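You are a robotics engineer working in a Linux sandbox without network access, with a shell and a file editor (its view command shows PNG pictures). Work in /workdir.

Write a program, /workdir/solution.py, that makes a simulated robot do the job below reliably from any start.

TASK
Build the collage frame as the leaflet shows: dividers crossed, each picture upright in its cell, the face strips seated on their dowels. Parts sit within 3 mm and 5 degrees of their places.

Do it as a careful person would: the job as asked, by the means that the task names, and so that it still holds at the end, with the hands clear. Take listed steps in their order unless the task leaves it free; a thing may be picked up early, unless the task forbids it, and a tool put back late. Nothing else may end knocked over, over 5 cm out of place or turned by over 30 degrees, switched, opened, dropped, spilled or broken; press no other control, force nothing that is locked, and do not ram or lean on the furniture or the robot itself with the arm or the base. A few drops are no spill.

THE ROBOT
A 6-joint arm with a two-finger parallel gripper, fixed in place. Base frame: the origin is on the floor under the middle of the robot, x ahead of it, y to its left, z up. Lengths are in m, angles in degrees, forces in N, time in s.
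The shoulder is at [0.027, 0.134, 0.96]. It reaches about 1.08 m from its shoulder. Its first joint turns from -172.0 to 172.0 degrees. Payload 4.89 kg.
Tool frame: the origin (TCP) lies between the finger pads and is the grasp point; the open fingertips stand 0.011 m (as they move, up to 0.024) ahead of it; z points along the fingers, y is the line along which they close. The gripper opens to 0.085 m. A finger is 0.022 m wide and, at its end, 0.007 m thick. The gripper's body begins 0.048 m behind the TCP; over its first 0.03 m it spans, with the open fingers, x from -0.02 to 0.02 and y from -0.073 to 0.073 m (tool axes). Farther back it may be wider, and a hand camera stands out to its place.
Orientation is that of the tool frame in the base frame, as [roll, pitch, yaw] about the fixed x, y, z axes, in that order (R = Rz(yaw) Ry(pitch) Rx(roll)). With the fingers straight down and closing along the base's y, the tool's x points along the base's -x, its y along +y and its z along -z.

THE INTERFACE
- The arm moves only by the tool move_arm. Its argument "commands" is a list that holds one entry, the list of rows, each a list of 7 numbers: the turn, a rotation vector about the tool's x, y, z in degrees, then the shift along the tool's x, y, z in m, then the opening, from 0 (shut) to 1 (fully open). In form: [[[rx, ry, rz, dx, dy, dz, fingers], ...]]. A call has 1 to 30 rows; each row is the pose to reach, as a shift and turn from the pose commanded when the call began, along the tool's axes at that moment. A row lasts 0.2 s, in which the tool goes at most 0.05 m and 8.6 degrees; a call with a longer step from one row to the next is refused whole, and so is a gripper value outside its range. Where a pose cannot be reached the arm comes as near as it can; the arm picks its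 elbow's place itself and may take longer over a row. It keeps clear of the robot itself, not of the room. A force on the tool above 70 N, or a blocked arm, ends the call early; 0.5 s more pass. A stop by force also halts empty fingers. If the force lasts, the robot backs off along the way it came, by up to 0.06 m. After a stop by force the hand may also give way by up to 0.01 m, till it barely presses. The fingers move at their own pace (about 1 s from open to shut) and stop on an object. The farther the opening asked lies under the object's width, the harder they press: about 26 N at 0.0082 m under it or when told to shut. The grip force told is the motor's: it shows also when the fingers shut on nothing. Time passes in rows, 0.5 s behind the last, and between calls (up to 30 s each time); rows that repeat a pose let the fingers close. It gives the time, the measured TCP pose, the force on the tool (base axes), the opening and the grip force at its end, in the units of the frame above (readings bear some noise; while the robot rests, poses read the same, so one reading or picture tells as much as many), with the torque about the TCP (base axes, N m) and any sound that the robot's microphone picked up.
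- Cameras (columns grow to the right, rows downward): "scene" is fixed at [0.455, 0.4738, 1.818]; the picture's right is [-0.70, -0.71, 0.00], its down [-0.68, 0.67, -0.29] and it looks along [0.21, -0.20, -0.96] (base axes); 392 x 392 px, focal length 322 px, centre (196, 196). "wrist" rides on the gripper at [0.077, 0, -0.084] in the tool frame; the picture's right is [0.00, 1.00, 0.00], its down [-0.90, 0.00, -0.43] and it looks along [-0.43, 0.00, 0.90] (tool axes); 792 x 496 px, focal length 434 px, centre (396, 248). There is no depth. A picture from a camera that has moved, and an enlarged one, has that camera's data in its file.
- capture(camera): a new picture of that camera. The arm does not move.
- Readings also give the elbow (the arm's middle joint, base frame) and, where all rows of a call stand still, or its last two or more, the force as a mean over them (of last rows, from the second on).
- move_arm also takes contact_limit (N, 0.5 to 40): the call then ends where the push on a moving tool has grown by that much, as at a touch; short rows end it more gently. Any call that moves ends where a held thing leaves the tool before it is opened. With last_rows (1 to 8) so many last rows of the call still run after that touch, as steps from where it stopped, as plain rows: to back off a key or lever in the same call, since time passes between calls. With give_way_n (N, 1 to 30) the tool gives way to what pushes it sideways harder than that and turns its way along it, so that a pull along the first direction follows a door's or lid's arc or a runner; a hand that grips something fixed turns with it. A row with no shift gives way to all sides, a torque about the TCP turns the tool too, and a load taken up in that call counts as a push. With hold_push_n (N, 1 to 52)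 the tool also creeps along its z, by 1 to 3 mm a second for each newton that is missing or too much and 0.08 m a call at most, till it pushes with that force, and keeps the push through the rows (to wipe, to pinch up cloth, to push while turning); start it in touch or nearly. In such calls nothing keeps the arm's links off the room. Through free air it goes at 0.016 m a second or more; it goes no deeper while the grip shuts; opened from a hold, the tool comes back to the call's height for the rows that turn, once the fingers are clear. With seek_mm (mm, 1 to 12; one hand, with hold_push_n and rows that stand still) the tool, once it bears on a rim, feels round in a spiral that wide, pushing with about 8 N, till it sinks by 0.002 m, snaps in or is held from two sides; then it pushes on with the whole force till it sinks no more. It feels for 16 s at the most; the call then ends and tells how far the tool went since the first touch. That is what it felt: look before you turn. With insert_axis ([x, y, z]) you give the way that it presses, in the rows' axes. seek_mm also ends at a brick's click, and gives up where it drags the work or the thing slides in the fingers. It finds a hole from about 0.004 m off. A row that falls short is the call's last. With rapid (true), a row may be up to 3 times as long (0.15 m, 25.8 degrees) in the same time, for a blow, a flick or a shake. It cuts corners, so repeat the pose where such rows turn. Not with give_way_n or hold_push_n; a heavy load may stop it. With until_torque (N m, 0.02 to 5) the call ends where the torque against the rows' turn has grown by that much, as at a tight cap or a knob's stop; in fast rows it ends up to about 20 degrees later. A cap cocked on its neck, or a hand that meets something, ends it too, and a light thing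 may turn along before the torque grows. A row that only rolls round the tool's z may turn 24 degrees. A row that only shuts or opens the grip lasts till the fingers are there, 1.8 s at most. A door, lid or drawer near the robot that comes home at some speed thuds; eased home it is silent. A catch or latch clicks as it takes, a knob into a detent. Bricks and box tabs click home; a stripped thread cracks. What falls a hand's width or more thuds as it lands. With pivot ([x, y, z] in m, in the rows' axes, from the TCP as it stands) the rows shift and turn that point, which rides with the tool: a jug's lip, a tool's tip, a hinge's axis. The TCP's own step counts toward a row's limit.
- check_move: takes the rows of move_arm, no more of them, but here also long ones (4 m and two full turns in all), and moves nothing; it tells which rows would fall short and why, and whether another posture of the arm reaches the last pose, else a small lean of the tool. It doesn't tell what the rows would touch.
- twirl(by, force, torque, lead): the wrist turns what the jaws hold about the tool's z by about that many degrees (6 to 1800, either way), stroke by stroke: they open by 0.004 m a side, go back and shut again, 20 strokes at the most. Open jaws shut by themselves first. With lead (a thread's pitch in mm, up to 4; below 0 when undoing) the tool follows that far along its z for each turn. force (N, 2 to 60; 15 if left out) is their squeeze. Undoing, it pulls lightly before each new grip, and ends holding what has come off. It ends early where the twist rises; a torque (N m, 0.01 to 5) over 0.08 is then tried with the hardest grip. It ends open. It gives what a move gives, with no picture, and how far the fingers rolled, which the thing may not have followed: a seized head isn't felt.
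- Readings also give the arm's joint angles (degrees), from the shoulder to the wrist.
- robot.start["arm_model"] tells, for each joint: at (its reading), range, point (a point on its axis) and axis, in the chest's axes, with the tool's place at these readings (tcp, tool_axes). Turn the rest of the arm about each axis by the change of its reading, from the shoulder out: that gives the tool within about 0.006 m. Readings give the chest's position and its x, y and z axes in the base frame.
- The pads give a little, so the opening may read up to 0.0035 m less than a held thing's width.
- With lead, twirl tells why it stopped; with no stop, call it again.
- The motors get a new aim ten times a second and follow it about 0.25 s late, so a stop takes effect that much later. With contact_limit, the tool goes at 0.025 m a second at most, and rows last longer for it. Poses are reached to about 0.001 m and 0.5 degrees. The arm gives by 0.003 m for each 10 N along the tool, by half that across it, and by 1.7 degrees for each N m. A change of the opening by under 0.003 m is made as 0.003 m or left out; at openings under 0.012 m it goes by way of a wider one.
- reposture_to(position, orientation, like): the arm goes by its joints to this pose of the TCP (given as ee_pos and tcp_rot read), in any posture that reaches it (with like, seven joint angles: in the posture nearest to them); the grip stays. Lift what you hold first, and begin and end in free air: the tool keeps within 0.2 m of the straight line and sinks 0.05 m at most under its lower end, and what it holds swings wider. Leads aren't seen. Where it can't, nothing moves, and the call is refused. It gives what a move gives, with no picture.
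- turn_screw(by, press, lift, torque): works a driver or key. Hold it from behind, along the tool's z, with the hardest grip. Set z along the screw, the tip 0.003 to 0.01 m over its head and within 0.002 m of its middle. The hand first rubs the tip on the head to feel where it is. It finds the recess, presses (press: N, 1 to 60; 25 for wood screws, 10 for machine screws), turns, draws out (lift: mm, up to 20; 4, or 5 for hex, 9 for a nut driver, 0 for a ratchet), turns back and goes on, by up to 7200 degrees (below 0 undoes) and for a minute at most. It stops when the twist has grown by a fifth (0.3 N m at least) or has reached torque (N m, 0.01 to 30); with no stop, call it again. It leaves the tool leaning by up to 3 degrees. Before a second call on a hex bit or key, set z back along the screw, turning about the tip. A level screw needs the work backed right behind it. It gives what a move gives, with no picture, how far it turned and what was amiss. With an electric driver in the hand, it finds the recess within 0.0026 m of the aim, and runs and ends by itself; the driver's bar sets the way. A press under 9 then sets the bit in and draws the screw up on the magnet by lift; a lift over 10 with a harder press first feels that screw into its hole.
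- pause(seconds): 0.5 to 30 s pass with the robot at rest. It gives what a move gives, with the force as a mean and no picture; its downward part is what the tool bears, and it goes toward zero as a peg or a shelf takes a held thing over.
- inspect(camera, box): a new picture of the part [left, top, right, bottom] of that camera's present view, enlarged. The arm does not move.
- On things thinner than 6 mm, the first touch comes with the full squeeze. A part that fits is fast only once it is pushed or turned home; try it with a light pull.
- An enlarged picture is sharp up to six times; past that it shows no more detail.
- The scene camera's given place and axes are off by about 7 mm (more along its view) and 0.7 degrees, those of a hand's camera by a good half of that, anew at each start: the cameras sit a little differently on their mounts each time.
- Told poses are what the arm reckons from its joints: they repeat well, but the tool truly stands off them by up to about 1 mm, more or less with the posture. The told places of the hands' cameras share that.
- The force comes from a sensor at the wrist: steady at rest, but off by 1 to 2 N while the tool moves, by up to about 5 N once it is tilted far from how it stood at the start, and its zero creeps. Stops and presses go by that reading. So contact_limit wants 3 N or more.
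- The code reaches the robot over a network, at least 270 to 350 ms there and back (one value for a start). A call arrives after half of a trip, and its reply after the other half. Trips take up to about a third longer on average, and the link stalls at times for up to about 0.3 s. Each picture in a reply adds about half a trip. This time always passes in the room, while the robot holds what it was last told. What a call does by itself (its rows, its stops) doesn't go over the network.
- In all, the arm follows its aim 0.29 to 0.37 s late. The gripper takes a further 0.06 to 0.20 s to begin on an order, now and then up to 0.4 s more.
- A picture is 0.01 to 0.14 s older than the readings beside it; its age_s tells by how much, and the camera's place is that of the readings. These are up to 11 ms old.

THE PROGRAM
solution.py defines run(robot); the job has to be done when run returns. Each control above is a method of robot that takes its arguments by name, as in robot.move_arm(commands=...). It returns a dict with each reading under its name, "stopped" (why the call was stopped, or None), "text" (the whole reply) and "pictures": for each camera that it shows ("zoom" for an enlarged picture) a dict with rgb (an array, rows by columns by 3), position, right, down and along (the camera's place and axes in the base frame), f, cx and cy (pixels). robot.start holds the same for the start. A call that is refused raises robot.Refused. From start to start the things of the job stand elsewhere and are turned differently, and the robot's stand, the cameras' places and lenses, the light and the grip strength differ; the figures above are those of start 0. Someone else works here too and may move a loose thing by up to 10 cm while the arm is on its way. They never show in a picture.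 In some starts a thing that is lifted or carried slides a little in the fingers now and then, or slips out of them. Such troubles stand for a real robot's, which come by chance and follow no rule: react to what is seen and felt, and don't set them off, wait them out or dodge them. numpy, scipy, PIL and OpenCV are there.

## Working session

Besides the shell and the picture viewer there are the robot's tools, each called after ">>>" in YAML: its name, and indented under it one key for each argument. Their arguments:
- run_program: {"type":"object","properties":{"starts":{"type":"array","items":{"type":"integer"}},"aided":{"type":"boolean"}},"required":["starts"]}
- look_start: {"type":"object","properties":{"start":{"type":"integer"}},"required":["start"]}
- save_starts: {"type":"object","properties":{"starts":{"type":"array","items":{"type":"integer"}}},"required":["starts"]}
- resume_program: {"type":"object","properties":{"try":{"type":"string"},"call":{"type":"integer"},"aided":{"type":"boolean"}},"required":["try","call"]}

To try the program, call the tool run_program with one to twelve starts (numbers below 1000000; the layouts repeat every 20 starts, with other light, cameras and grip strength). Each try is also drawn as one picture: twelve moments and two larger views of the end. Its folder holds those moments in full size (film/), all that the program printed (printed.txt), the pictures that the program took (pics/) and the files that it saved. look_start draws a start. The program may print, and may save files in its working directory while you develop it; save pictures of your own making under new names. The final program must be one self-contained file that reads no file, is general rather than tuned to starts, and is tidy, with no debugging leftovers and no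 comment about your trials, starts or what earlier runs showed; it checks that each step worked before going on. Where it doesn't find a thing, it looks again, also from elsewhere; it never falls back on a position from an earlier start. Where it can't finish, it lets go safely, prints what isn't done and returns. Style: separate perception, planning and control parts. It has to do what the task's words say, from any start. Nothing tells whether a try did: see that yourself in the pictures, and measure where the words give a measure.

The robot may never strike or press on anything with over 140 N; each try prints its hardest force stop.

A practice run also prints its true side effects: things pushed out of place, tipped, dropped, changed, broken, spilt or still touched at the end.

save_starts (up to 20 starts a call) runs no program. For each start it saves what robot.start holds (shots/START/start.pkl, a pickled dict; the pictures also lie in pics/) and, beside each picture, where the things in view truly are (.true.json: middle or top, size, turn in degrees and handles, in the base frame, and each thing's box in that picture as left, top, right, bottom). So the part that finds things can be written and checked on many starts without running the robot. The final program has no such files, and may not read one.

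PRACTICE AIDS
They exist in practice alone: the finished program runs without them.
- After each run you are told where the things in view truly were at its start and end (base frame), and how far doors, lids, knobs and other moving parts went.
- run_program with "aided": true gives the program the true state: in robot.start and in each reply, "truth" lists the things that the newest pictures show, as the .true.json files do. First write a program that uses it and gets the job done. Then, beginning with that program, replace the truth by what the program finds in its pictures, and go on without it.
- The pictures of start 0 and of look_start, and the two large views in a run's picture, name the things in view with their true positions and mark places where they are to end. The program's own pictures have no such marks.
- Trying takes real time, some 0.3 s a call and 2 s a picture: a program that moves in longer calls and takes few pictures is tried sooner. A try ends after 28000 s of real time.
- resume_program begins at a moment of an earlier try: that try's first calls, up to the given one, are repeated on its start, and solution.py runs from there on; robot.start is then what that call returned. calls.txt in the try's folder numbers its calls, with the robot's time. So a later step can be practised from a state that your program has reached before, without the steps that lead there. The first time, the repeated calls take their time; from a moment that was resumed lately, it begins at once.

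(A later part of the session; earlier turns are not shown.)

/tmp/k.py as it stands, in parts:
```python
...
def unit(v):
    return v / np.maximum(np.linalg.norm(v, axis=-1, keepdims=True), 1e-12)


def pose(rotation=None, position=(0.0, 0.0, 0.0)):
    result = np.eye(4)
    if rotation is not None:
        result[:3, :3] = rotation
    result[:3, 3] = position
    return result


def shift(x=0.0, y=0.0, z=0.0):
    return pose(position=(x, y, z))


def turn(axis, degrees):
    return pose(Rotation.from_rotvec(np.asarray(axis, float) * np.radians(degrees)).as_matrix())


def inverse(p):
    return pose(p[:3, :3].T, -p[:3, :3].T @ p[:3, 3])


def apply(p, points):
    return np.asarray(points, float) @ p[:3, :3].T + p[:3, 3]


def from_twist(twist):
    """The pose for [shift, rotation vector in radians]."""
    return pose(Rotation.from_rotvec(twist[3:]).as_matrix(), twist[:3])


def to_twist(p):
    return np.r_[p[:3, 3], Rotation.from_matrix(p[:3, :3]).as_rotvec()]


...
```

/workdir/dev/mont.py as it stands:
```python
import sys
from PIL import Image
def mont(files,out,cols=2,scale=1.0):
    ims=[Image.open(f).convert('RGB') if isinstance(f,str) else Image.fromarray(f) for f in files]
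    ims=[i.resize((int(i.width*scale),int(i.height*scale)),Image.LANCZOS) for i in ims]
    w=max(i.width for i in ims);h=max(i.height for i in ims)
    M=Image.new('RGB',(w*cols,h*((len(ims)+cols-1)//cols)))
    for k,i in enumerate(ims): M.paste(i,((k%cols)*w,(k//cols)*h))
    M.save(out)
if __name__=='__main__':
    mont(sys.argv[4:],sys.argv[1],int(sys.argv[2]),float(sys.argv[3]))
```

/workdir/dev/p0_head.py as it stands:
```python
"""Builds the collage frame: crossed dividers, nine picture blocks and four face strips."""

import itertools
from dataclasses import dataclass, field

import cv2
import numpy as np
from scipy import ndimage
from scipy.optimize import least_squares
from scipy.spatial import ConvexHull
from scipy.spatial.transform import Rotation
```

>>> run_program:
  starts: [0,1,2,3,4,5,6,7,8,9]
  aided: true

```text
start 0: the program ran to its end; ended at 74 s after 29 calls; force stops 0; side effects: none; picture: runs/008_start0/film.png
truly, at the start (base frame, m): long divider middle [0.575, 0.218, 0.756], turned -90.0 degrees; long divider middle [0.52, 0.299, 0.756], turned -110.0 degrees; short divider middle [0.532, 0.587, 0.756], turned 85.0 degrees; short divider middle [0.679, 0.645, 0.756], turned -3.0 degrees; picture block middle [0.672, -0.2, 0.758], turned -75.0 degrees; picture block middle [0.526, 0.05, 0.758], turned 19.0 degrees; picture block middle [0.585, -0.112, 0.758], turned 75.0 degrees; picture block middle [0.775, 0.046, 0.758], turned 178.0 degrees; picture block middle [0.583, -0.221, 0.756], turned -117.0 degrees; picture block middle [0.859, -0.155, 0.755], turned 178.0 degrees; picture block middle [0.746, -0.067, 0.758], turned -114.0 degrees; picture block middle [0.653, 0.01, 0.758], turned -49.0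 degrees; picture block middle [0.854, -0.041, 0.756], turned -139.0 degrees; long face strip middle [0.715, 0.406, 0.764], turned 0.0 degrees; short face strip middle [0.715, 0.474, 0.764], turned 0.0 degrees; long face strip middle [0.715, 0.61, 0.764], turned 0.0 degrees
truly, at the end (base frame, m): long divider middle [0.575, 0.218, 0.756], turned -90.0 degrees; long divider middle [0.52, 0.299, 0.756], turned -110.0 degrees; short divider middle [0.532, 0.587, 0.756], turned 85.0 degrees; short divider middle [0.679, 0.645, 0.756], turned -3.0 degrees; picture block middle [0.672, -0.2, 0.758], turned -75.0 degrees; picture block middle [0.526, 0.05, 0.758], turned 19.0 degrees; picture block middle [0.585, -0.112, 0.758], turned 75.0 degrees; picture block middle [0.775, 0.046, 0.758], turned 178.0 degrees; picture block middle [0.583, -0.221, 0.756], turned -117.0 degrees; picture block middle [0.859, -0.155, 0.755], turned 178.0 degrees; picture block middle [0.746, -0.067, 0.758], turned -114.0 degrees; picture block middle [0.653, 0.01, 0.758], turned -49.0 degrees; picture block middle [0.854, -0.041, 0.756], turned -139.0 degrees; long face strip middle [0.715, 0.406, 0.764], turned 0.0 degrees; short face strip middle [0.715, 0.474, 0.764], turned 0.0 degrees; long face strip middle [0.715, 0.61, 0.764], turned 0.0 degrees

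start 1: the program ran to its end; ended at 72 s after 29 calls; force stops 0; side effects: none; picture: runs/008_start1/film.png
truly, at the start (base frame, m): long divider middle [0.757, 0.074, 0.756], turned 0.0 degrees; long divider middle [0.635, 0.218, 0.756], turned -90.0 degrees; short divider middle [0.665, 0.498, 0.756], turned -90.0 degrees; short divider middle [0.63, 0.498, 0.756], turned -90.0 degrees; picture block middle [0.706, -0.069, 0.758], turned 122.0 degrees; picture block middle [0.919, 0.029, 0.758], turned 177.0 degrees; picture block middle [0.616, -0.014, 0.758], turned -149.0 degrees; picture block middle [0.953, -0.188, 0.756], turned 23.0 degrees; picture block middle [0.701, -0.216, 0.757], turned -105.0 degrees; picture block middle [0.838, -0.011, 0.758], turned -84.0 degrees; picture block middle [0.902, -0.067, 0.758], turned -94.0 degrees; picture block middle [0.607, -0.156, 0.756], turned 78.0 degrees; picture block middle [0.812, -0.087, 0.758], turned 148.0 degrees; long face strip middle [0.815, 0.406, 0.764], turned 0.0 degrees; short face strip middle [0.815, 0.474, 0.764], turned 0.0 degrees; long face strip middle [0.812, 0.625, 0.764], turned 173.0 degrees
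truly, at the end (base frame, m): long divider middle [0.757, 0.074, 0.756], turned 0.0 degrees; long divider middle [0.635, 0.218, 0.756], turned -90.0 degrees; short divider middle [0.665, 0.498, 0.756], turned -90.0 degrees; short divider middle [0.63, 0.498, 0.756], turned -90.0 degrees; picture block middle [0.706, -0.069, 0.758], turned 122.0 degrees; picture block middle [0.919, 0.029, 0.758], turned 177.0 degrees; picture block middle [0.616, -0.014, 0.758], turned -149.0 degrees; picture block middle [0.953, -0.188, 0.756], turned 23.0 degrees; picture block middle [0.701, -0.216, 0.757], turned -105.0 degrees; picture block middle [0.838, -0.011, 0.758], turned -84.0 degrees; picture block middle [0.902, -0.067, 0.758], turned -94.0 degrees; picture block middle [0.607, -0.156, 0.756], turned 78.0 degrees; picture block middle [0.812, -0.087, 0.758], turned 148.0 degrees; long face strip middle [0.815, 0.406, 0.764], turned 0.0 degrees; short face strip middle [0.815, 0.474, 0.764], turned 0.0 degrees; long face strip middle [0.812, 0.625, 0.764], turned 173.0 degrees

start 2: the program ran to its end; ended at 75 s after 29 calls; force stops 0; side effects: none; picture: runs/008_start2/film.png
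truly, at the start (base frame, m): long divider middle [0.577, 0.107, 0.756], turned -86.0 degrees; long divider middle [0.506, 0.105, 0.747], turned -93.0 degrees; short divider middle [0.564, 0.421, 0.756], turned 94.0 degrees; short divider middle [0.53, 0.348, 0.756], turned -90.0 degrees; picture block middle [0.681, -0.359, 0.758], turned 119.0 degrees; picture block middle [0.843, -0.215, 0.758], turned 65.0 degrees; picture block middle [0.52, -0.369, 0.757], turned 130.0 degrees; picture block middle [0.782, -0.342, 0.758], turned -79.0 degrees; picture block middle [0.578, -0.099, 0.758], turned -142.0 degrees; picture block middle [0.744, -0.179, 0.758], turned -154.0 degrees; picture block middle [0.684, -0.257, 0.758], turned 142.0 degrees; picture block middle [0.525, -0.214, 0.758], turned -3.0 degrees; picture block middle [0.523, -0.289, 0.758], turned 92.0 degrees; long face strip middle [0.715, 0.256, 0.764], turned 0.0 degrees; short face strip middle [0.763, 0.325, 0.764], turned 173.0 degrees; long face strip middle [0.715, 0.46, 0.764], turned 0.0 degrees
truly, at the end (base frame, m): long divider middle [0.577, 0.107, 0.756], turned -86.0 degrees; long divider middle [0.506, 0.105, 0.747], turned -93.0 degrees; short divider middle [0.564, 0.421, 0.756], turned 94.0 degrees; short divider middle [0.53, 0.348, 0.756], turned -90.0 degrees; picture block middle [0.681, -0.359, 0.758], turned 119.0 degrees; picture block middle [0.843, -0.215, 0.758], turned 65.0 degrees; picture block middle [0.782, -0.342, 0.758], turned -79.0 degrees; picture block middle [0.578, -0.099, 0.758], turned -142.0 degrees; picture block middle [0.744, -0.179, 0.758], turned -154.0 degrees; picture block middle [0.684, -0.257, 0.758], turned 142.0 degrees; picture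 block middle [0.525, -0.214, 0.758], turned -3.0 degrees; picture block middle [0.523, -0.289, 0.758], turned 92.0 degrees; long face strip middle [0.715, 0.256, 0.764], turned 0.0 degrees; short face strip middle [0.763, 0.325, 0.764], turned 173.0 degrees; long face strip middle [0.715, 0.46, 0.764], turned 0.0 degrees; short face strip middle [0.715, 0.392, 0.764], turned 0.0 degrees

start 3: the program ran to its end; ended at 76 s after 29 calls; force stops 0; side effects: none; picture: runs/008_start3/film.png
truly, at the start (base frame, m): long divider middle [0.475, 0.068, 0.756], turned -90.0 degrees; long divider middle [0.435, 0.068, 0.756], turned -90.0 degrees; short divider middle [0.465, 0.348, 0.756], turned -90.0 degrees; short divider middle [0.434, 0.453, 0.756], turned -95.0 degrees; picture block middle [0.739, -0.23, 0.758], turned 68.0 degrees; picture block middle [0.728, -0.132, 0.758], turned -66.0 degrees; picture block middle [0.468, -0.07, 0.758], turned -11.0 degrees; picture block middle [0.621, -0.306, 0.758], turned -171.0 degrees; picture block middle [0.408, -0.147, 0.756], turned 173.0 degrees; picture block middle [0.553, -0.105, 0.758], turned 102.0 degrees; picture block middle [0.708, -0.316, 0.758], turned 36.0 degrees; picture block middle [0.406, -0.279, 0.756], turned -173.0 degrees; picture block middle [0.58, -0.217, 0.758], turned -90.0 degrees; long face strip middle [0.615, 0.256, 0.764], turned 0.0 degrees; short face strip middle [0.615, 0.324, 0.764], turned 0.0 degrees; long face strip middle [0.669, 0.522, 0.755], turned 177.0 degrees
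truly, at the end (base frame, m): long divider middle [0.475, 0.068, 0.756], turned -90.0 degrees; long divider middle [0.435, 0.068, 0.756], turned -90.0 degrees; short divider middle [0.465, 0.348, 0.756], turned -90.0 degrees; short divider middle [0.434, 0.453, 0.756], turned -95.0 degrees; picture block middle [0.739, -0.23, 0.758], turned 68.0 degrees; picture block middle [0.728, -0.132, 0.758], turned -66.0 degrees; picture block middle [0.468, -0.07, 0.758], turned -11.0 degrees; picture block middle [0.621, -0.306, 0.758], turned -171.0 degrees; picture block middle [0.408, -0.147, 0.756], turned 173.0 degrees; picture block middle [0.553, -0.105, 0.758], turned 102.0 degrees; picture block middle [0.708, -0.316, 0.758], turned 36.0 degrees; picture block middle [0.406, -0.279, 0.756], turned -173.0 degrees; picture block middle [0.58, -0.217, 0.758], turned -90.0 degrees; long face strip middle [0.615, 0.256, 0.764], turned 0.0 degrees; short face strip middle [0.615, 0.324, 0.764], turned 0.0 degrees; long face strip middle [0.669, 0.522, 0.755], turned 177.0 degrees

start 4: the program ran to its end; ended at 75 s after 30 calls; force stops 0; side effects: none; picture: runs/008_start4/film.png
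truly, at the start (base frame, m): long divider middle [0.525, 0.218, 0.756], turned -90.0 degrees; long divider middle [0.485, 0.218, 0.756], turned -90.0 degrees; short divider middle [0.515, 0.498, 0.756], turned -90.0 degrees; short divider middle [0.48, 0.498, 0.756], turned -90.0 degrees; picture block middle [0.458, -0.065, 0.756], turned -114.0 degrees; picture block middle [0.734, -0.067, 0.758], turned 165.0 degrees; picture block middle [0.561, -0.046, 0.758], turned 106.0 degrees; picture block middle [0.808, -0.169, 0.755], turned -121.0 degrees; picture block middle [0.492, -0.142, 0.758], turned -173.0 degrees; picture block middle [0.628, 0.05, 0.758], turned -27.0 degrees; picture block middle [0.64, -0.08, 0.758], turned 161.0 degrees; picture block middle [0.656, -0.162, 0.758], turned 122.0 degrees; picture block middle [0.521, -0.222, 0.756], turned 137.0 degrees; long face strip middle [0.665, 0.406, 0.764], turned 0.0 degrees; short face strip middle [0.665, 0.474, 0.764], turned 0.0 degrees; long face strip middle [0.648, 0.657, 0.761], turned -29.0 degrees
truly, at the end (base frame, m): long divider middle [0.525, 0.218, 0.756], turned -90.0 degrees; long divider middle [0.485, 0.218, 0.756], turned -90.0 degrees; short divider middle [0.515, 0.498, 0.756], turned -90.0 degrees; short divider middle [0.48, 0.498, 0.756], turned -90.0 degrees; picture block middle [0.458, -0.065, 0.756], turned -114.0 degrees; picture block middle [0.734, -0.067, 0.758], turned 165.0 degrees; picture block middle [0.561, -0.046, 0.758], turned 106.0 degrees; picture block middle [0.808, -0.169, 0.755], turned -121.0 degrees; picture block middle [0.492, -0.142, 0.758], turned -173.0 degrees; picture block middle [0.628, 0.05, 0.758], turned -27.0 degrees; picture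 block middle [0.64, -0.08, 0.758], turned 161.0 degrees; picture block middle [0.656, -0.162, 0.758], turned 122.0 degrees; picture block middle [0.521, -0.222, 0.756], turned 137.0 degrees; long face strip middle [0.665, 0.406, 0.764], turned 0.0 degrees; short face strip middle [0.665, 0.474, 0.764], turned 0.0 degrees; long face strip middle [0.648, 0.657, 0.761], turned -29.0 degrees

start 5: the program ran to its end; ended at 74 s after 30 calls; force stops 0; side effects: none; picture: runs/008_start5/film.png
truly, at the start (base frame, m): long divider middle [0.625, 0.218, 0.756], turned -90.0 degrees; long divider middle [0.585, 0.218, 0.756], turned -90.0 degrees; short divider middle [0.615, 0.498, 0.756], turned -90.0 degrees; short divider middle [0.58, 0.498, 0.756], turned -90.0 degrees; picture block middle [0.719, -0.192, 0.758], turned 151.0 degrees; picture block middle [0.733, -0.078, 0.758], turned -108.0 degrees; picture block middle [0.908, -0.051, 0.756], turned -139.0 degrees; picture block middle [0.901, -0.142, 0.757], turned 35.0 degrees; picture block middle [0.609, -0.16, 0.758], turned -168.0 degrees; picture block middle [0.785, 0.012, 0.758], turned -20.0 degrees; picture block middle [0.809, -0.119, 0.758], turned 85.0 degrees; picture block middle [0.583, 0.073, 0.758], turned 104.0 degrees; picture block middle [0.625, -0.051, 0.758], turned 179.0 degrees; long face strip middle [0.765, 0.406, 0.764], turned 0.0 degrees; short face strip middle [0.765, 0.474, 0.764], turned 0.0 degrees; long face strip middle [0.744, 0.678, 0.755], turned 174.0 degrees
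truly, at the end (base frame, m): long divider middle [0.625, 0.218, 0.756], turned -90.0 degrees; long divider middle [0.585, 0.218, 0.756], turned -90.0 degrees; short divider middle [0.615, 0.498, 0.756], turned -90.0 degrees; short divider middle [0.58, 0.498, 0.756], turned -90.0 degrees; picture block middle [0.719, -0.192, 0.758], turned 151.0 degrees; picture block middle [0.733, -0.078, 0.758], turned -108.0 degrees; picture block middle [0.908, -0.051, 0.756], turned -139.0 degrees; picture block middle [0.901, -0.142, 0.757], turned 35.0 degrees; picture block middle [0.609, -0.16, 0.758], turned -168.0 degrees; picture block middle [0.785, 0.012, 0.758], turned -20.0 degrees; picture block middle [0.809, -0.119, 0.758], turned 85.0 degrees; picture block middle [0.583, 0.073, 0.758], turned 104.0 degrees; picture block middle [0.625, -0.051, 0.758], turned 179.0 degrees; long face strip middle [0.765, 0.406, 0.764], turned 0.0 degrees; short face strip middle [0.765, 0.474, 0.764], turned 0.0 degrees; long face strip middle [0.744, 0.678, 0.755], turned 174.0 degrees

start 6: the program ran to its end; ended at 74 s after 29 calls; force stops 0; side effects: none; picture: runs/008_start6/film.png
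truly, at the start (base frame, m): long divider middle [0.575, 0.268, 0.756], turned -90.0 degrees; long divider middle [0.64, 0.407, 0.756], turned -180.0 degrees; short divider middle [0.565, 0.548, 0.756], turned -90.0 degrees; short divider middle [0.53, 0.548, 0.756], turned -90.0 degrees; picture block middle [0.521, 0.103, 0.758], turned 159.0 degrees; picture block middle [0.68, -0.076, 0.758], turned 2.0 degrees; picture block middle [0.508, -0.075, 0.757], turned 59.0 degrees; picture block middle [0.829, -0.129, 0.758], turned -50.0 degrees; picture block middle [0.655, 0.068, 0.758], turned 117.0 degrees; picture block middle [0.843, -0.036, 0.758], turned 132.0 degrees; picture block middle [0.638, -0.166, 0.757], turned 127.0 degrees; picture block middle [0.52, 0.011, 0.758], turned 71.0 degrees; picture block middle [0.61, -0.01, 0.758], turned 175.0 degrees; long face strip middle [0.715, 0.456, 0.764], turned 0.0 degrees; short face strip middle [0.715, 0.524, 0.764], turned 0.0 degrees; long face strip middle [0.715, 0.66, 0.764], turned 0.0 degrees
truly, at the end (base frame, m): long divider middle [0.575, 0.268, 0.756], turned -90.0 degrees; long divider middle [0.64, 0.407, 0.756], turned -180.0 degrees; short divider middle [0.565, 0.548, 0.756], turned -90.0 degrees; short divider middle [0.53, 0.548, 0.756], turned -90.0 degrees; picture block middle [0.521, 0.103, 0.758], turned 159.0 degrees; picture block middle [0.68, -0.076, 0.758], turned 2.0 degrees; picture block middle [0.508, -0.075, 0.757], turned 59.0 degrees; picture block middle [0.829, -0.129, 0.758], turned -50.0 degrees; picture block middle [0.655, 0.068, 0.758], turned 117.0 degrees; picture block middle [0.843, -0.036, 0.758], turned 132.0 degrees; picture block middle [0.638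, -0.166, 0.757], turned 127.0 degrees; picture block middle [0.52, 0.011, 0.758], turned 71.0 degrees; picture block middle [0.61, -0.01, 0.758], turned 175.0 degrees; long face strip middle [0.715, 0.456, 0.764], turned 0.0 degrees; short face strip middle [0.715, 0.524, 0.764], turned 0.0 degrees; long face strip middle [0.715, 0.66, 0.764], turned 0.0 degrees

start 7: the program ran to its end; ended at 74 s after 30 calls; force stops 0; side effects: none; picture: runs/008_start7/film.png
truly, at the start (base frame, m): long divider middle [0.625, 0.118, 0.756], turned -90.0 degrees; long divider middle [0.585, 0.118, 0.756], turned -90.0 degrees; short divider middle [0.615, 0.398, 0.756], turned -90.0 degrees; short divider middle [0.58, 0.398, 0.756], turned -90.0 degrees; picture block middle [0.711, -0.163, 0.758], turned 6.0 degrees; picture block middle [0.89, -0.21, 0.758], turned 139.0 degrees; picture block middle [0.809, -0.058, 0.758], turned -127.0 degrees; picture block middle [0.56, -0.255, 0.757], turned 139.0 degrees; picture block middle [0.688, -0.267, 0.758], turned -84.0 degrees; picture block middle [0.801, -0.16, 0.758], turned -138.0 degrees; picture block middle [0.576, -0.11, 0.758], turned -74.0 degrees; picture block middle [0.888, -0.066, 0.758], turned -92.0 degrees; picture block middle [0.834, -0.309, 0.758], turned 154.0 degrees; long face strip middle [0.765, 0.306, 0.764], turned 0.0 degrees; short face strip middle [0.765, 0.374, 0.764], turned 0.0 degrees; long face strip middle [0.771, 0.54, 0.764], turned 11.0 degrees
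truly, at the end (base frame, m): long divider middle [0.625, 0.118, 0.756], turned -90.0 degrees; long divider middle [0.585, 0.118, 0.756], turned -90.0 degrees; short divider middle [0.615, 0.398, 0.756], turned -90.0 degrees; short divider middle [0.58, 0.398, 0.756], turned -90.0 degrees; picture block middle [0.711, -0.163, 0.758], turned 6.0 degrees; picture block middle [0.89, -0.21, 0.758], turned 139.0 degrees; picture block middle [0.809, -0.058, 0.758], turned -127.0 degrees; picture block middle [0.56, -0.255, 0.757], turned 139.0 degrees; picture block middle [0.688, -0.267, 0.758], turned -84.0 degrees; picture block middle [0.801, -0.16, 0.758], turned -138.0 degrees; picture block middle [0.576, -0.11, 0.758], turned -74.0 degrees; picture block middle [0.888, -0.066, 0.758], turned -92.0 degrees; picture block middle [0.834, -0.309, 0.758], turned 154.0 degrees; long face strip middle [0.765, 0.306, 0.764], turned 0.0 degrees; short face strip middle [0.765, 0.374, 0.764], turned 0.0 degrees; long face strip middle [0.771, 0.54, 0.764], turned 11.0 degrees

start 8: the program ran to its end; ended at 73 s after 30 calls; force stops 0; side effects: none; picture: runs/008_start8/film.png
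truly, at the start (base frame, m): long divider middle [0.675, 0.118, 0.756], turned -90.0 degrees; long divider middle [0.635, 0.118, 0.756], turned -90.0 degrees; short divider middle [0.665, 0.398, 0.756], turned -90.0 degrees; short divider middle [0.619, 0.345, 0.756], turned 76.0 degrees; picture block middle [0.6, -0.241, 0.754], turned 94.0 degrees; picture block middle [0.619, -0.077, 0.758], turned 57.0 degrees; picture block middle [0.69, -0.167, 0.758], turned -90.0 degrees; picture block middle [0.831, -0.285, 0.758], turned 140.0 degrees; picture block middle [0.69, -0.262, 0.758], turned -90.0 degrees; picture block middle [0.95, -0.196, 0.757], turned 76.0 degrees; picture block middle [0.786, -0.167, 0.758], turned 125.0 degrees; picture block middle [0.804, -0.075, 0.758], turned -21.0 degrees; picture block middle [0.905, -0.094, 0.758], turned 19.0 degrees; long face strip middle [0.815, 0.306, 0.764], turned 0.0 degrees; short face strip middle [0.815, 0.374, 0.764], turned 0.0 degrees; long face strip middle [0.815, 0.51, 0.764], turned 0.0 degrees
truly, at the end (base frame, m): long divider middle [0.675, 0.118, 0.756], turned -90.0 degrees; long divider middle [0.635, 0.118, 0.756], turned -90.0 degrees; short divider middle [0.665, 0.398, 0.756], turned -90.0 degrees; short divider middle [0.619, 0.345, 0.756], turned 76.0 degrees; picture block middle [0.6, -0.241, 0.754], turned 94.0 degrees; picture block middle [0.619, -0.077, 0.758], turned 57.0 degrees; picture block middle [0.69, -0.167, 0.758], turned -90.0 degrees; picture block middle [0.831, -0.285, 0.758], turned 140.0 degrees; picture block middle [0.69, -0.262, 0.758], turned -90.0 degrees; picture block middle [0.95, -0.196, 0.757], turned 76.0 degrees; picture block middle [0.786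, -0.167, 0.758], turned 125.0 degrees; picture block middle [0.804, -0.075, 0.758], turned -21.0 degrees; picture block middle [0.905, -0.094, 0.758], turned 19.0 degrees; long face strip middle [0.815, 0.306, 0.764], turned 0.0 degrees; short face strip middle [0.815, 0.374, 0.764], turned 0.0 degrees; long face strip middle [0.815, 0.51, 0.764], turned 0.0 degrees

start 9: the program ran to its end; ended at 75 s after 29 calls; force stops 0; side effects: none; picture: runs/008_start9/film.png
truly, at the start (base frame, m): long divider middle [0.475, 0.118, 0.756], turned -90.0 degrees; long divider middle [0.401, 0.133, 0.747], turned 88.0 degrees; short divider middle [0.465, 0.398, 0.756], turned -90.0 degrees; short divider middle [0.406, 0.512, 0.754], turned -109.0 degrees; picture block middle [0.711, -0.246, 0.758], turned -13.0 degrees; picture block middle [0.751, -0.167, 0.757], turned -116.0 degrees; picture block middle [0.578, -0.183, 0.758], turned -93.0 degrees; picture block middle [0.691, -0.326, 0.755], turned -104.0 degrees; picture block middle [0.411, -0.227, 0.757], turned -62.0 degrees; picture block middle [0.55, -0.085, 0.758], turned 20.0 degrees; picture block middle [0.595, -0.278, 0.758], turned 141.0 degrees; picture block middle [0.497, -0.298, 0.758], turned -62.0 degrees; long face strip middle [0.615, 0.306, 0.764], turned 0.0 degrees; short face strip middle [0.615, 0.374, 0.764], turned 0.0 degrees; long face strip middle [0.589, 0.557, 0.758], turned -162.0 degrees; short face strip middle [0.615, 0.442, 0.764], turned 0.0 degrees
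truly, at the end (base frame, m): long divider middle [0.475, 0.118, 0.756], turned -90.0 degrees; long divider middle [0.401, 0.133, 0.747], turned 88.0 degrees; short divider middle [0.465, 0.398, 0.756], turned -90.0 degrees; short divider middle [0.406, 0.512, 0.754], turned -109.0 degrees; picture block middle [0.711, -0.246, 0.758], turned -13.0 degrees; picture block middle [0.751, -0.167, 0.757], turned -116.0 degrees; picture block middle [0.578, -0.183, 0.758], turned -93.0 degrees; picture block middle [0.691, -0.326, 0.755], turned -104.0 degrees; picture block middle [0.411, -0.227, 0.757], turned -62.0 degrees; picture block middle [0.55, -0.085, 0.758], turned 20.0 degrees; picture block middle [0.595, -0.278, 0.758], turned 141.0 degrees; picture block middle [0.497, -0.298, 0.758], turned -62.0 degrees; long face strip middle [0.615, 0.306, 0.764], turned 0.0 degrees; short face strip middle [0.615, 0.374, 0.764], turned 0.0 degrees; long face strip middle [0.589, 0.557, 0.758], turned -162.0 degrees; short face strip middle [0.615, 0.442, 0.764], turned 0.0 degrees
```

```bash
cd /workdir && cp solution.py dev/collect.py
cat runs/008_start*/printed.txt | sort | uniq -c | head; python3 - <<'E'
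import sys;sys.path.insert(0,'dev')
import pickle; from mont import mont
o=pickle.load(open('runs/008_start3/out.pkl','rb'))
mont([p['rgb'] for p in o['search']+o['survey']],'v/a.png',3,.62)
E
```

```text
(no output)
```

View /workdir/v/a.png

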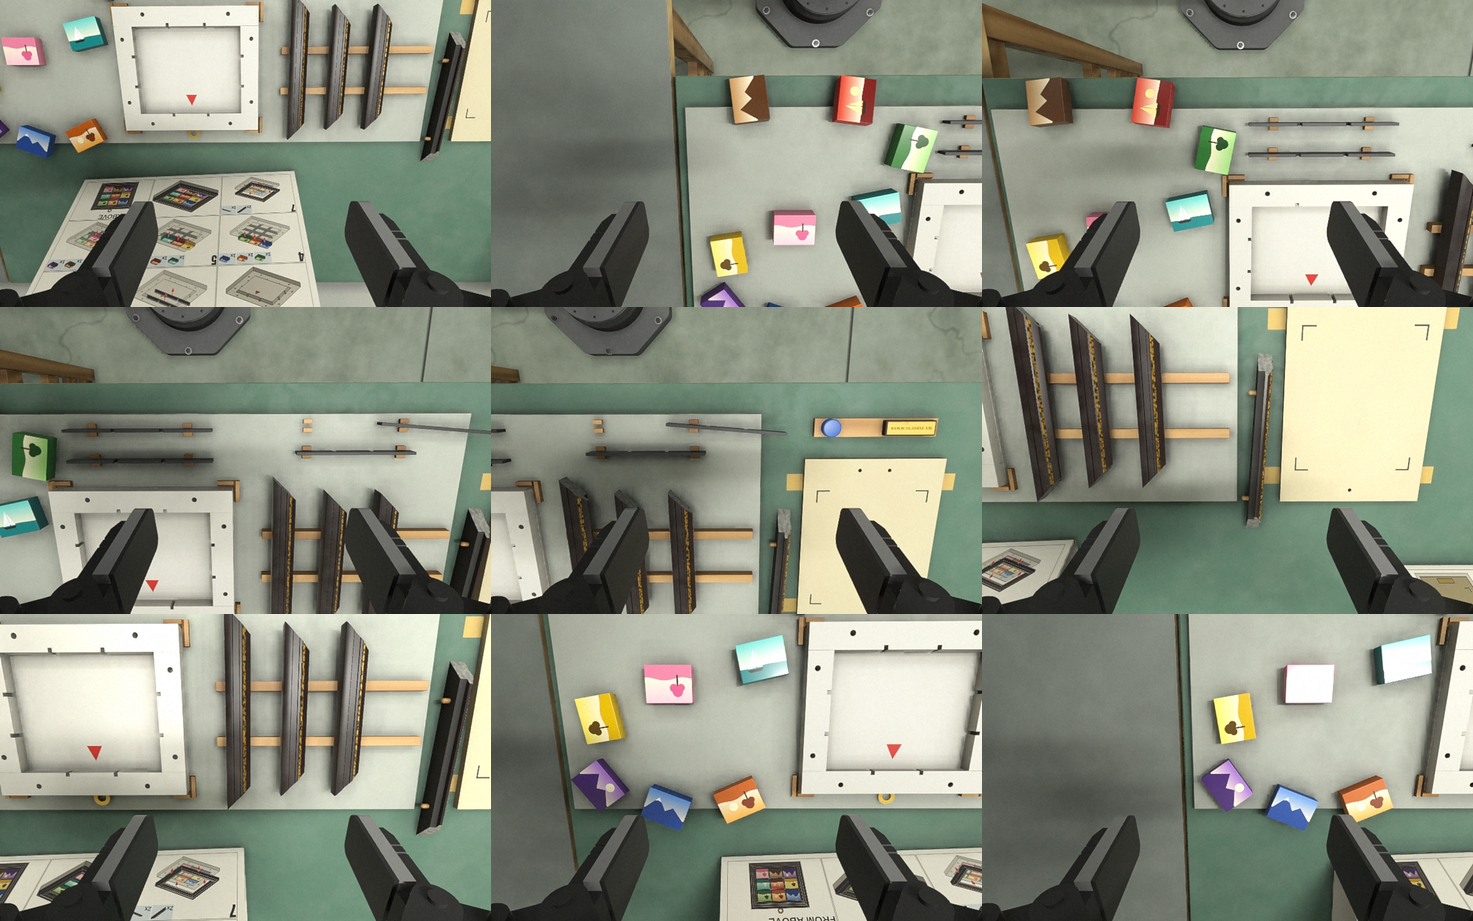

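```bash
cd /workdir
cat > dev/p2_shapes.py <<'E'
# ======================================================================================
# Shapes: the kit, the bench fixture and the hand, as unions of convex solids
# ======================================================================================

MM = 1e-3


class Solid:
    """A convex body, given by its corners."""

    def __init__(self, corners, planes=None):
        self.corners = np.asarray(corners, float)
        if planes is None:
            planes = ConvexHull(self.corners).equations
            planes = planes[np.unique(np.round(planes, 5) + 0.0, axis=0, return_index=True)[1]]
        self.planes = planes

    def moved(self, p):
        normals = self.planes[:, :3] @ p[:3, :3].T
        return Solid(apply(p, self.corners), np.column_stack([normals, self.planes[:, 3] - normals @ p[:3, 3]]))

    def edges(self):
        """Each edge as its two ends and the normals of its two faces."""
        on = np.abs(self.corners @ self.planes[:, :3].T + self.planes[:, 3]) < 1e-6
        for i, j in itertools.combinations(range(len(self.corners)), 2):
            faces = np.flatnonzero(on[i] & on[j])
            if len(faces) == 2:
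                yield self.corners[i], self.corners[j], self.planes[faces[0], :3], self.planes[faces[1], :3]

    def span(self, origins, rays, margin=0.0):
        """Where each line origin + t * ray enters and leaves; it misses if that is not in order."""
        rate = rays @ self.planes[:, :3].T
        rate = np.where(np.abs(rate) < 1e-9, 1e-9, rate)
        t = (margin - origins @ self.planes[:, :3].T - self.planes[:, 3]) / rate
        return np.where(rate < 0, t, -np.inf).max(-1), np.where(rate > 0, t, np.inf).min(-1)


def hidden(eye, points, solids, margin=0.0, until=0.998):
    """Which points have one of the solids between them and the eye."""
    result = np.zeros(len(points), bool)
    for solid in solids:
        enter, leave = solid.span(eye, points - eye, margin)
        result |= (enter < leave) & (enter < until) & (leave > 0)
    return result


def box(x, y, z):
    """A box from its ranges in mm."""
    return Solid(np.array(list(itertools.product(x, y, z))) * MM)


def both(value):
    return (-value, value)


class Shape:
    """Solids, with points along their edges (each with its direction and its two face normals)."""

    def __init__(self, solids, edges=None, spacing=3 * MM):
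        self.solids = solids
        self.corners = np.vstack([solid.corners for solid in solids])
        rows = []
        for a, b, first, second in edges or [edge for solid in solids for edge in solid.edges()]:
            length = np.linalg.norm(b - a)
            count = max(int(length / spacing), 3 if length > 3.5 * MM else 1)
            rows += [[a + (b - a) * (k + 1) / (count + 1), unit(b - a), first, second] for k in range(count)]
        self.points, self.tangents, self.first, self.second = np.swapaxes(rows, 0, 1)

    def at(self, p):
        return [solid.moved(p) for solid in self.solids]


@dataclass(eq=False)
class Kind:
    """A sort of part. Its x runs along its length and its z is up in the finished frame."""

    family: str
    name: str
    size: np.ndarray
    shape: Shape
    marks: np.ndarray = None    # x of the notches or dowels


def divider_kind(name, length, notch, notch_side):
    """Two notches of half its height open to the top (+1) or to the bottom (-1)."""
    stops = [-length / 2, -notch - 2.4, -notch + 2.4, notch - 2.4, notch + 2.4, length / 2]
    solids = [box(both(length / 2), both(2), (0, -7 * notch_side))]
    solids += [box(stops[k:k + 2], both(2), (0, 7 * notch_side)) for k in (0, 2, 4)]
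    kind = Kind("divider", name, np.array([length, 4, 14]) * MM, Shape(solids), np.array(both(notch)) * MM)
    kind.notch_side = notch_side
    return kind


# A face strip's section in mm; +y is its thin inner lip, and its dowels hang from z = -9.
STRIP_BODY = [(-15, -9), (9, -9), (9, 6), (6.5, 8), (3.5, 9), (-11.5, 9), (-14.2, 8.2), (-15, 7)]
STRIP_LIP = [(9, -1), (15, -1), (15, 2), (9, 6)]
BEAD, DOWEL_Y, DOWEL_LENGTH = (7.8, 7.2), -3.0, 9.0


def strip_kind(name, length, dowel):
    solids = [Solid([np.array([end * (length / 2 - 15 - y), y, z]) * MM for y, z in section for end in both(1)])
              for section in (STRIP_BODY, STRIP_LIP)]
    edges = [edge for solid in solids for edge in solid.edges()]
    solids += [box((x - 2.7, x + 2.7), (DOWEL_Y - 2.7, DOWEL_Y + 2.7), (-9 - DOWEL_LENGTH, -9)) for x in both(dowel)]
    return Kind("strip", name, np.array([length, 30, 18]) * MM, Shape(solids, edges), np.array(both(dowel)) * MM)


SLOT_X, SLOT_Y = 24.6, 30.6
LONG_DIVIDER = divider_kind("long divider", 189, SLOT_Y, +1)
SHORT_DIVIDER = divider_kind("short divider", 153, SLOT_X, -1)
LONG_STRIP = strip_kind("long face strip", 240, 70)
SHORT_STRIP = strip_kind("short face strip", 204, 52)
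BLOCK = Kind("block", "picture", np.array([56, 44, 18]) * MM, Shape([box(both(28), both(22), both(9))]))

# The case's own axes: the origin is level with its rim, x follows its red arrow, y is to the left.
FLOOR, MAT, TABLE, RAIL_TOP = -14 * MM, -20 * MM, -29 * MM, -9 * MM
HOLES = np.array([(x, y, 0) for a, b in ((90, 70), (52, 108)) for x in both(a) for y in both(b)]) * MM
ARROW = np.array([0.048, 0.0, FLOOR])


def case_shape():
    """The rim's top is outlined: its border, the opening with its slots, and the dowel holes."""
    def slotted(half, across, slot):
        steps = [(-half, 0)] + [p for s in both(slot) for p in ((s - 2.5, 0), (s - 2.5, 5), (s + 2.5, 5), (s + 2.5, 0))]
        return np.array([(across + depth, along) for along, depth in steps])

    ends, sides = slotted(90, 72, SLOT_Y), slotted(72, 90, SLOT_X) @ [[0, 1], [-1, 0]]
    circle = 3.2 * np.array([(np.cos(a), np.sin(a)) for a in np.arange(12) * np.pi / 6]) * 1.035
    loops = [np.array([(102, 120), (102, -120), (-102, -120), (-102, 120)]), np.vstack([ends, sides, -ends, -sides])]
    edges = []
    for loop in loops + [hole[:2] / MM + circle for hole in HOLES]:
        corners = np.column_stack([loop, np.zeros(len(loop))]) * MM
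        edges += [(a, b, Z, np.cross(Z, unit(b - a))) for a, b in zip(corners, np.roll(corners, -1, 0))]
    solids = [box(both(102), both(120), (-20, -14))]
    solids += [box((s * 72, s * 102), both(120), (-14, 0)) for s in both(1)]
    solids += [box(both(72), (s * 90, s * 120), (-14, 0)) for s in both(1)]
    return Shape(solids, edges, spacing=5 * MM)


CASE = case_shape()

FULL_OPENING = 0.085
FINGER_THICKNESS = 0.007


def fingertip(width):
    """How far the fingertips stand ahead of the TCP; they swing forward as they close."""
    return np.sqrt(0.05715 ** 2 - (width / 2 - 0.0055) ** 2) - 0.03256


def finger_solids(width):
    """Pads, their backing and the links of both fingers, in the tool's axes."""
    h, t = width / 2 / MM, fingertip(width) / MM
    knuckle_y, knuckle_z = np.interp(h, [0, 15, 42.5], [56, 60, 63]), np.interp(h, [0, 15, 42.5], [-66, -73, -87])
    outlines = [(11, [(h, t), (h + 7, t), (h + 7, t - 38), (h, t - 38)]),
                (7, [(h + 7, t - 6), (h + 11.5, t - 6), (h + 13.5, t - 12), (h + 13.5, t - 42), (h + 7, t - 42)]),
                (13.5, [(h, t - 38), (h + 13, t - 38), (h + 32, t - 47), (knuckle_y + 6, knuckle_z + 3),
                        (knuckle_y + 3, knuckle_z - 6), (h, t - 55)]),
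                (19.5, [(h, t - 48), (h + 13, t - 52), (20, -80), (6, -80)])]
    return [Solid([np.array([x, side * y, z]) * MM for y, z in outline for x in both(depth)])
            for depth, outline in outlines for side in both(1)]


PALM = [Solid([np.array([x, side * y, z]) * MM for y, z in ((20, -50), (43, -82), (38, -105))
               for side in both(1) for x in both(15)]),
        Solid([np.array([40 * np.cos(a), 40 * np.sin(a), z]) * MM
               for a in np.arange(12) * np.pi / 6 for z in (-104, -190)]),
        box((61, 95), both(18), (-120, -85)),
        box((-66, -30), both(19), (-124, -84))]


E
cat > dev/p3a_view.py <<'E'
# ======================================================================================
# Perception: pictures and the hand camera's calibration
# ======================================================================================

def told_camera(picture):
    axes = np.column_stack([picture["right"], picture["down"], picture["along"]])
    return pose(Rotation.from_matrix(axes).as_matrix(), picture["position"])


def told_tool(reading):
    return pose(Rotation.from_euler("xyz", reading["tcp_rot"], degrees=True).as_matrix(), reading["ee_pos"])


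class Optics:
    """What is known of the hand camera: its seat on the tool and its colour cast."""

    def __init__(self, start):
        self.told_mount = inverse(told_tool(start)) @ told_camera(start["pictures"]["wrist"])
        self.error = np.eye(4)
        self.gains = np.ones(3)

    @property
    def mount(self):
        return self.told_mount @ self.error


def sample(image, pixels):
    """Bilinear look-up at an array of (column, row) pairs."""
    flat = np.clip(pixels, -1e4, 1e4).reshape(-1, 2).astype(np.float32)
    grid = np.resize(flat, (len(flat) // 512 + 1, 512, 2))
    values = cv2.remap(image, grid[..., 0], grid[..., 1], cv2.INTER_LINEAR, borderMode=cv2.BORDER_REPLICATE)
    return values.reshape(-1, *image.shape[2:])[:len(flat)].reshape(*pixels.shape[:-1], *image.shape[2:])


def ramp(values, low, high):
    return np.clip((values - low) / (high - low), 0.0, 1.0)


def closed(image, size):
    """The image with dark things narrower than size filled in by their surroundings."""
    kernel = cv2.getStructuringElement(cv2.MORPH_RECT, (int(size) | 1, int(size) | 1))
    return cv2.morphologyEx(image, cv2.MORPH_CLOSE, kernel)


class View:
    """One picture of the hand camera."""

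    def __init__(self, picture, optics, width):
        self.optics, self.width, self.rgb = optics, width, picture["rgb"]
        self.focal, self.centre = picture["f"], np.array([picture["cx"], picture["cy"]]) - 0.5
        self.tool = told_camera(picture) @ inverse(optics.told_mount)

    @property
    def camera(self):
        return self.tool @ self.optics.mount

    @property
    def eye(self):
        return self.camera[:3, 3]

    def project(self, points):
        local = apply(inverse(self.camera), points)
        return self.centre + self.focal * local[..., :2] / np.maximum(local[..., 2:], 0.01)

    def onto_level(self, pixels, height):
        """Where the rays through these pixels meet a level plane."""
        local = (np.asarray(pixels, float) - self.centre) / self.focal
        rays = np.concatenate([local, np.ones_like(local[..., :1])], -1) @ self.camera[:3, :3].T
        return self.eye + rays * (height - self.eye[2]) / np.minimum(rays[..., 2:], -0.05)

    def scale(self, point):
        """Pixels to the metre at this point."""
        return self.focal / max(apply(inverse(self.camera), point)[2], 0.05)

    def silhouette(self, solids, grow=0):
        mask = np.zeros(self.rgb.shape[:2], np.uint8)
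        for solid in solids:
            corners = np.round(np.clip(self.project(solid.corners), -1e4, 1e4) * 8).astype(np.int32)
            cv2.fillConvexPoly(mask, cv2.convexHull(corners), 1, shift=3)
        return cv2.dilate(mask, np.ones((2 * grow + 1, 2 * grow + 1), np.uint8)) if grow else mask

    @cached_property
    def clear(self):
        """1 where the room is seen, 0 on the fingers and the picture's border."""
        fingers = [solid.moved(self.tool) for solid in finger_solids(self.width)]
        mask = 1 - self.silhouette(fingers, grow=7)
        mask[:3], mask[-3:], mask[:, :3], mask[:, -3:] = 0, 0, 0, 0
        return mask.astype(np.float32)

    def shows(self, points):
        return sample(self.clear, self.project(points)) > 0.99

    @cached_property
    def colour(self):
        return cv2.GaussianBlur(self.rgb.astype(np.float32), (0, 0), 0.7) * self.optics.gains.astype(np.float32)

    @cached_property
    def brightness(self):
        """The green channel, lifted so that the green table counts as light as the mat."""
        red, green, blue = np.moveaxis(self.colour, -1, 0)
        return green + 1.8 * np.clip(green - red, 0, None) + 0.5 * np.clip(red - green - 10, 0, None)

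    @cached_property
    def darkness(self):
        """1 on the dark dividers and strips, 0 on what they lie on."""
        size = 0.06 * self.focal / max(self.eye[2] - self.optics.level, 0.08)
        ground = cv2.blur(closed(cv2.medianBlur(self.brightness, 5), size), (15, 15))
        spread = self.colour.max(-1) - self.colour.min(-1)
        return ramp(self.brightness / np.minimum(ground, 215), 0.74, 0.54) * ramp(spread, 60, 35)

    @cached_property
    def gold(self):
        """How much a pixel looks like a strip's gilt bead or like bare wood."""
        red, green, blue = np.moveaxis(self.colour, -1, 0)
        return ramp((np.minimum(red, 1.5 * green) - blue) / (red + 25), 0.15, 0.4)

    def dark_spots(self, radius):
        """Middles of the round dark spots of about this radius (pixels)."""
        grey = cv2.GaussianBlur(self.rgb[..., 1].astype(np.float32), (0, 0), 0.7)
        ratio = grey / np.maximum(closed(grey, 3.5 * radius + 3), 1)
        count, labels, stats, _ = cv2.connectedComponentsWithStats((ratio < 0.68).astype(np.uint8))
        spots = []
        for k in range(1, count):
            left, top, wide, high, area = stats[k]
            disc = np.pi * radius ** 2
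            if not (0.3 * disc < area < 2.6 * disc and area > 0.62 * wide * high and 0.45 < wide / high < 2.2):
                continue
            window = np.s_[max(top - 2, 0):top + high + 2, max(left - 2, 0):left + wide + 2]
            weight = ramp(ratio[window], 0.85, 0.6) * ndimage.binary_dilation(labels[window] == k, iterations=2)
            row, column = ndimage.center_of_mass(weight)
            if self.clear[window].all():
                spots.append((window[1].start + column, window[0].start + row))
        return np.reshape(spots, (-1, 2))


def find_case(view, level):
    """The case's rough pose from its pattern of holes and its red arrow, or None."""
    spots = view.dark_spots(3.2 * MM * view.scale(view.onto_level(view.centre, level)))
    places = view.onto_level(spots, level)[:, :2] @ [1, 1j]
    pattern = HOLES[:, :2] @ [1, 1j]
    best, most = None, 5.5
    for (a, b), (i, j) in itertools.product(itertools.permutations(places, 2), ((0, 1), (2, 3), (4, 5), (6, 7))):
        twist = (b - a) / (pattern[j] - pattern[i])
        if abs(abs(twist) - 1) > 0.1:
            continue
        middle = a - twist * pattern[i]
        misses = np.abs((middle + twist * pattern)[:, None] - places).min(1)
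        votes = np.sum(np.clip(1.2 - misses / 0.015, 0, 1))
        if votes > most:
            position = view.eye + (np.array([middle.real, middle.imag, level]) - view.eye) / abs(twist)
            case = shift(*position) @ turn(Z, np.degrees(np.angle(twist)))
            around = ARROW + np.array([(x, y, 0) for x in range(-8, 9, 2) for y in range(-8, 9, 2)]) * MM
            red, green, _ = sample(view.rgb, view.project(apply(case, around))).astype(float).T
            if np.mean(red > 1.5 * green) > 0.12:
                best, most = case, votes
    return best


def calibrate(optics, views, case):
    """Adjusts the camera's seat and the case's pose together, on the holes seen from several sides.

    Returns the case's pose, or None if the views do not agree."""
    spots = [view.dark_spots(3.2 * MM * view.scale(case[:3, 3])) for view in views]
    spread = np.array([8 * MM] * 3 + [0.02] * 3 + [0.03] * 3 + [0.002, 0.002, 0.1])

    def seen_at(x):
        optics.error = from_twist(x[:6] * spread[:6])
        return [view.project(apply(case @ from_twist(x[6:] * spread[6:]), HOLES)) for view in views]

    def misfit(x, pairs):
        pixels = seen_at(x)
        return np.r_[np.ravel([pixels[v][h] - spot for v, h, spot in pairs]) / 0.4, x]

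    x = np.zeros(12)
    for reach in (26, 10, 3):
        pairs = [(v, h, found[np.linalg.norm(found - pixel, axis=1).argmin()])
                 for v, (found, pixels) in enumerate(zip(spots, seen_at(x))) for h, pixel in enumerate(pixels)
                 if len(found) and np.linalg.norm(found - pixel, axis=1).min() < reach]
        if len(pairs) < 4 * len(views):
            return None
        x = least_squares(misfit, x, args=(pairs,), loss="soft_l1").x
    if np.median(np.abs(misfit(x, pairs)[:-12])) > 2.0:
        return None
    case = case @ from_twist(x[6:] * spread[6:])
    patch = apply(case, [(a * MM, b * MM, FLOOR) for a in range(-60, 31, 10) for b in range(-80, 81, 10)])
    white = np.vstack([sample(view.rgb, view.project(patch))[view.shows(patch)] for view in views]).astype(float)
    white = white[white.max(1) <= max(np.percentile(white.max(1), 25), 235)]
    optics.gains, optics.level = np.median(white[:, 1:2] / white, 0), case[2, 3] + MAT
    return case


E
sed -i 's/^from dataclasses.*/from dataclasses import dataclass, field\nfrom functools import cached_property/' dev/p0_head.py
cat > dev/lib.py <<'E'
import glob,pickle,sys,os,time
for f in sorted(glob.glob('/workdir/dev/p[0-9]*.py')): exec(compile(open(f).read(),f,'exec'))
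sys.path.insert(0,'/workdir/dev')
from mont import mont
np.set_printoptions(precision=4,suppress=True,linewidth=160)
def load(s):
    o=pickle.load(open(sorted(glob.glob(f'/workdir/runs/00[89]_start{s}/out.pkl'))[-1],'rb'))
    op=Optics(o['start']); V=lambda k:[View(p,op,.085) for p in o[k]]
    rough=find_case(V('search')[0],.769)
    case=calibrate(op,V('cal'),rough if rough is not None else shift(*o['F']))
    return o,op,rough,case,V('cal'),V('survey')
E
python3 - <<'E'
exec(open('dev/lib.py').read())
for s in range(10):
    t=time.time();o,op,rough,case,cal,sv=load(s)
    e=to_twist(op.error);c=to_twist(shift(*-o['F'])@case)
    print(s,None if rough is None else np.round((rough[:3,3]-o['F'])*1e3,1),'case',np.round(c[:3]*1e3,1),np.round(np.degrees(c[3:]),2),'cam',np.round(e[:3]*1e3,1),np.round(np.degrees(e[3:]),2),op.gains.round(2),round(time.time()-t,1))
E
```

```text
0 [2.9 1.6 5. ] case [-0.5  1.1  0.1] [ 0.05 -0.05  0.1 ] cam [-0.5 -1.7  4.3] [ 0.31  0.08 -0.43] [0.91 1.   1.11] 0.1
1 [0.9 0.3 2.7] case [-0.3  0.7  0.1] [ 0.13 -0.07 -0.32] cam [ 1.9 -1.1  1.6] [ 0.   -0.19  0.06] [1.01 1.   1.05] 0.1
2 [-0.8  1.7 -6.6] case [ 0.1  1.6 -0.7] [-0.01  0.01  0.25] cam [-0.   4.1 -5.1] [ 0.1  -0.02  0.06] [0.99 1.   1.03] 0.1
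3 [0.  2.5 0. ] case [-0.5 -0.8 -0.5] [-0.06 -0.03 -0.01] cam [-2.1 -0.6  0.1] [-0.05 -0.23  0.21] [0.99 1.   1.08] 0.1
4 [ 3.4 -2.6 -4.7] case [ 0.2 -0.2  0.1] [-0.08 -0.03 -0.08] cam [ 1.1 -0.1 -4.2] [0.23 0.08 0.01] [0.98 1.   1.07] 0.1
5 [2.2 5.3 1.3] case [ 0.1  1.5 -0.3] [-0.07 -0.02  0.26] cam [-3.1 -1.1  1.1] [ 0.17 -0.06 -0.25] [1.03 1.   1.02] 0.1
6 [ 2.5 -4.5 -1.4] case [1.1 0.6 0.3] [-0.01 -0.06 -0.05] cam [ 1.4 -0.3 -0.3] [0.11 0.38 0.21] [1.02 1.   1.06] 0.1
7 [-4.   1.2  6.2] case [-1.3  1.3  0. ] [ 0.06  0.06 -0.01] cam [ 1.2 -0.8  5.9] [-0.24 -0.12  0.15] [0.95 1.   1.13] 0.1
8 [ 2.3  4.1 -3.8] case [ 0.8 -0.  -0.3] [ 0.1  -0.03 -0.31] cam [-0.9 -2.6 -3.9] [-0.22 -0.4   0.03] [1.01 1.   1.1 ] 0.1
9 [  0.7   9.1 -12.3] case [ 0.2  0.9 -0.6] [-0.04 -0.02  0.08] cam [ -5.9   2.3 -11.2] [-0.02 -0.34  0.07] [0.99 1.   1.09] 0.1
```

```bash
cd /workdir
python3 - <<'E'
exec(open('dev/lib.py').read())
o,op,rough,case,cal,sv=load(9)
case=shift(*o['F'])
xs=np.arange(.20,-.26,-.001); ys=np.arange(.70,-.50,-.001)
G=np.stack(np.broadcast_arrays(xs[:,None],ys[None],-.018),-1); W=apply(case,G)
acc=0;ws=0
for v in sv+cal[:1]:
    uv=v.project(W); d=unit(v.eye-W)[...,2]; w=(sample(v.clear,uv)*d**60)[...,None]
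    acc=acc+w*sample(v.rgb,uv); ws=ws+w
im=(acc/(ws+1e-30)).astype(np.uint8).copy()
for x in range(-250,200,50):
    for y in range(-450,700,50): cv2.circle(im,(700-y,200-x),1,(255,0,0),-1)
for x in range(-250,200,50): cv2.putText(im,str(x),(0,200-x),0,.4,(255,255,0))
for y in range(-450,700,50): cv2.putText(im,str(y),(700-y,10),0,.4,(255,255,0))
v=sv[3]; a=(v.rgb*(.5+.5*v.clear[...,None])).astype(np.uint8); b=np.dstack([v.gold*255,v.darkness*255,v.darkness*255]).astype(np.uint8)
r=cv2.resize(np.hstack([a,b]),(1200,376),interpolation=cv2.INTER_AREA)
mont([np.vstack([im[:,:1200],r])],'v/a.png',1)
E
```

```text
(no output)
```

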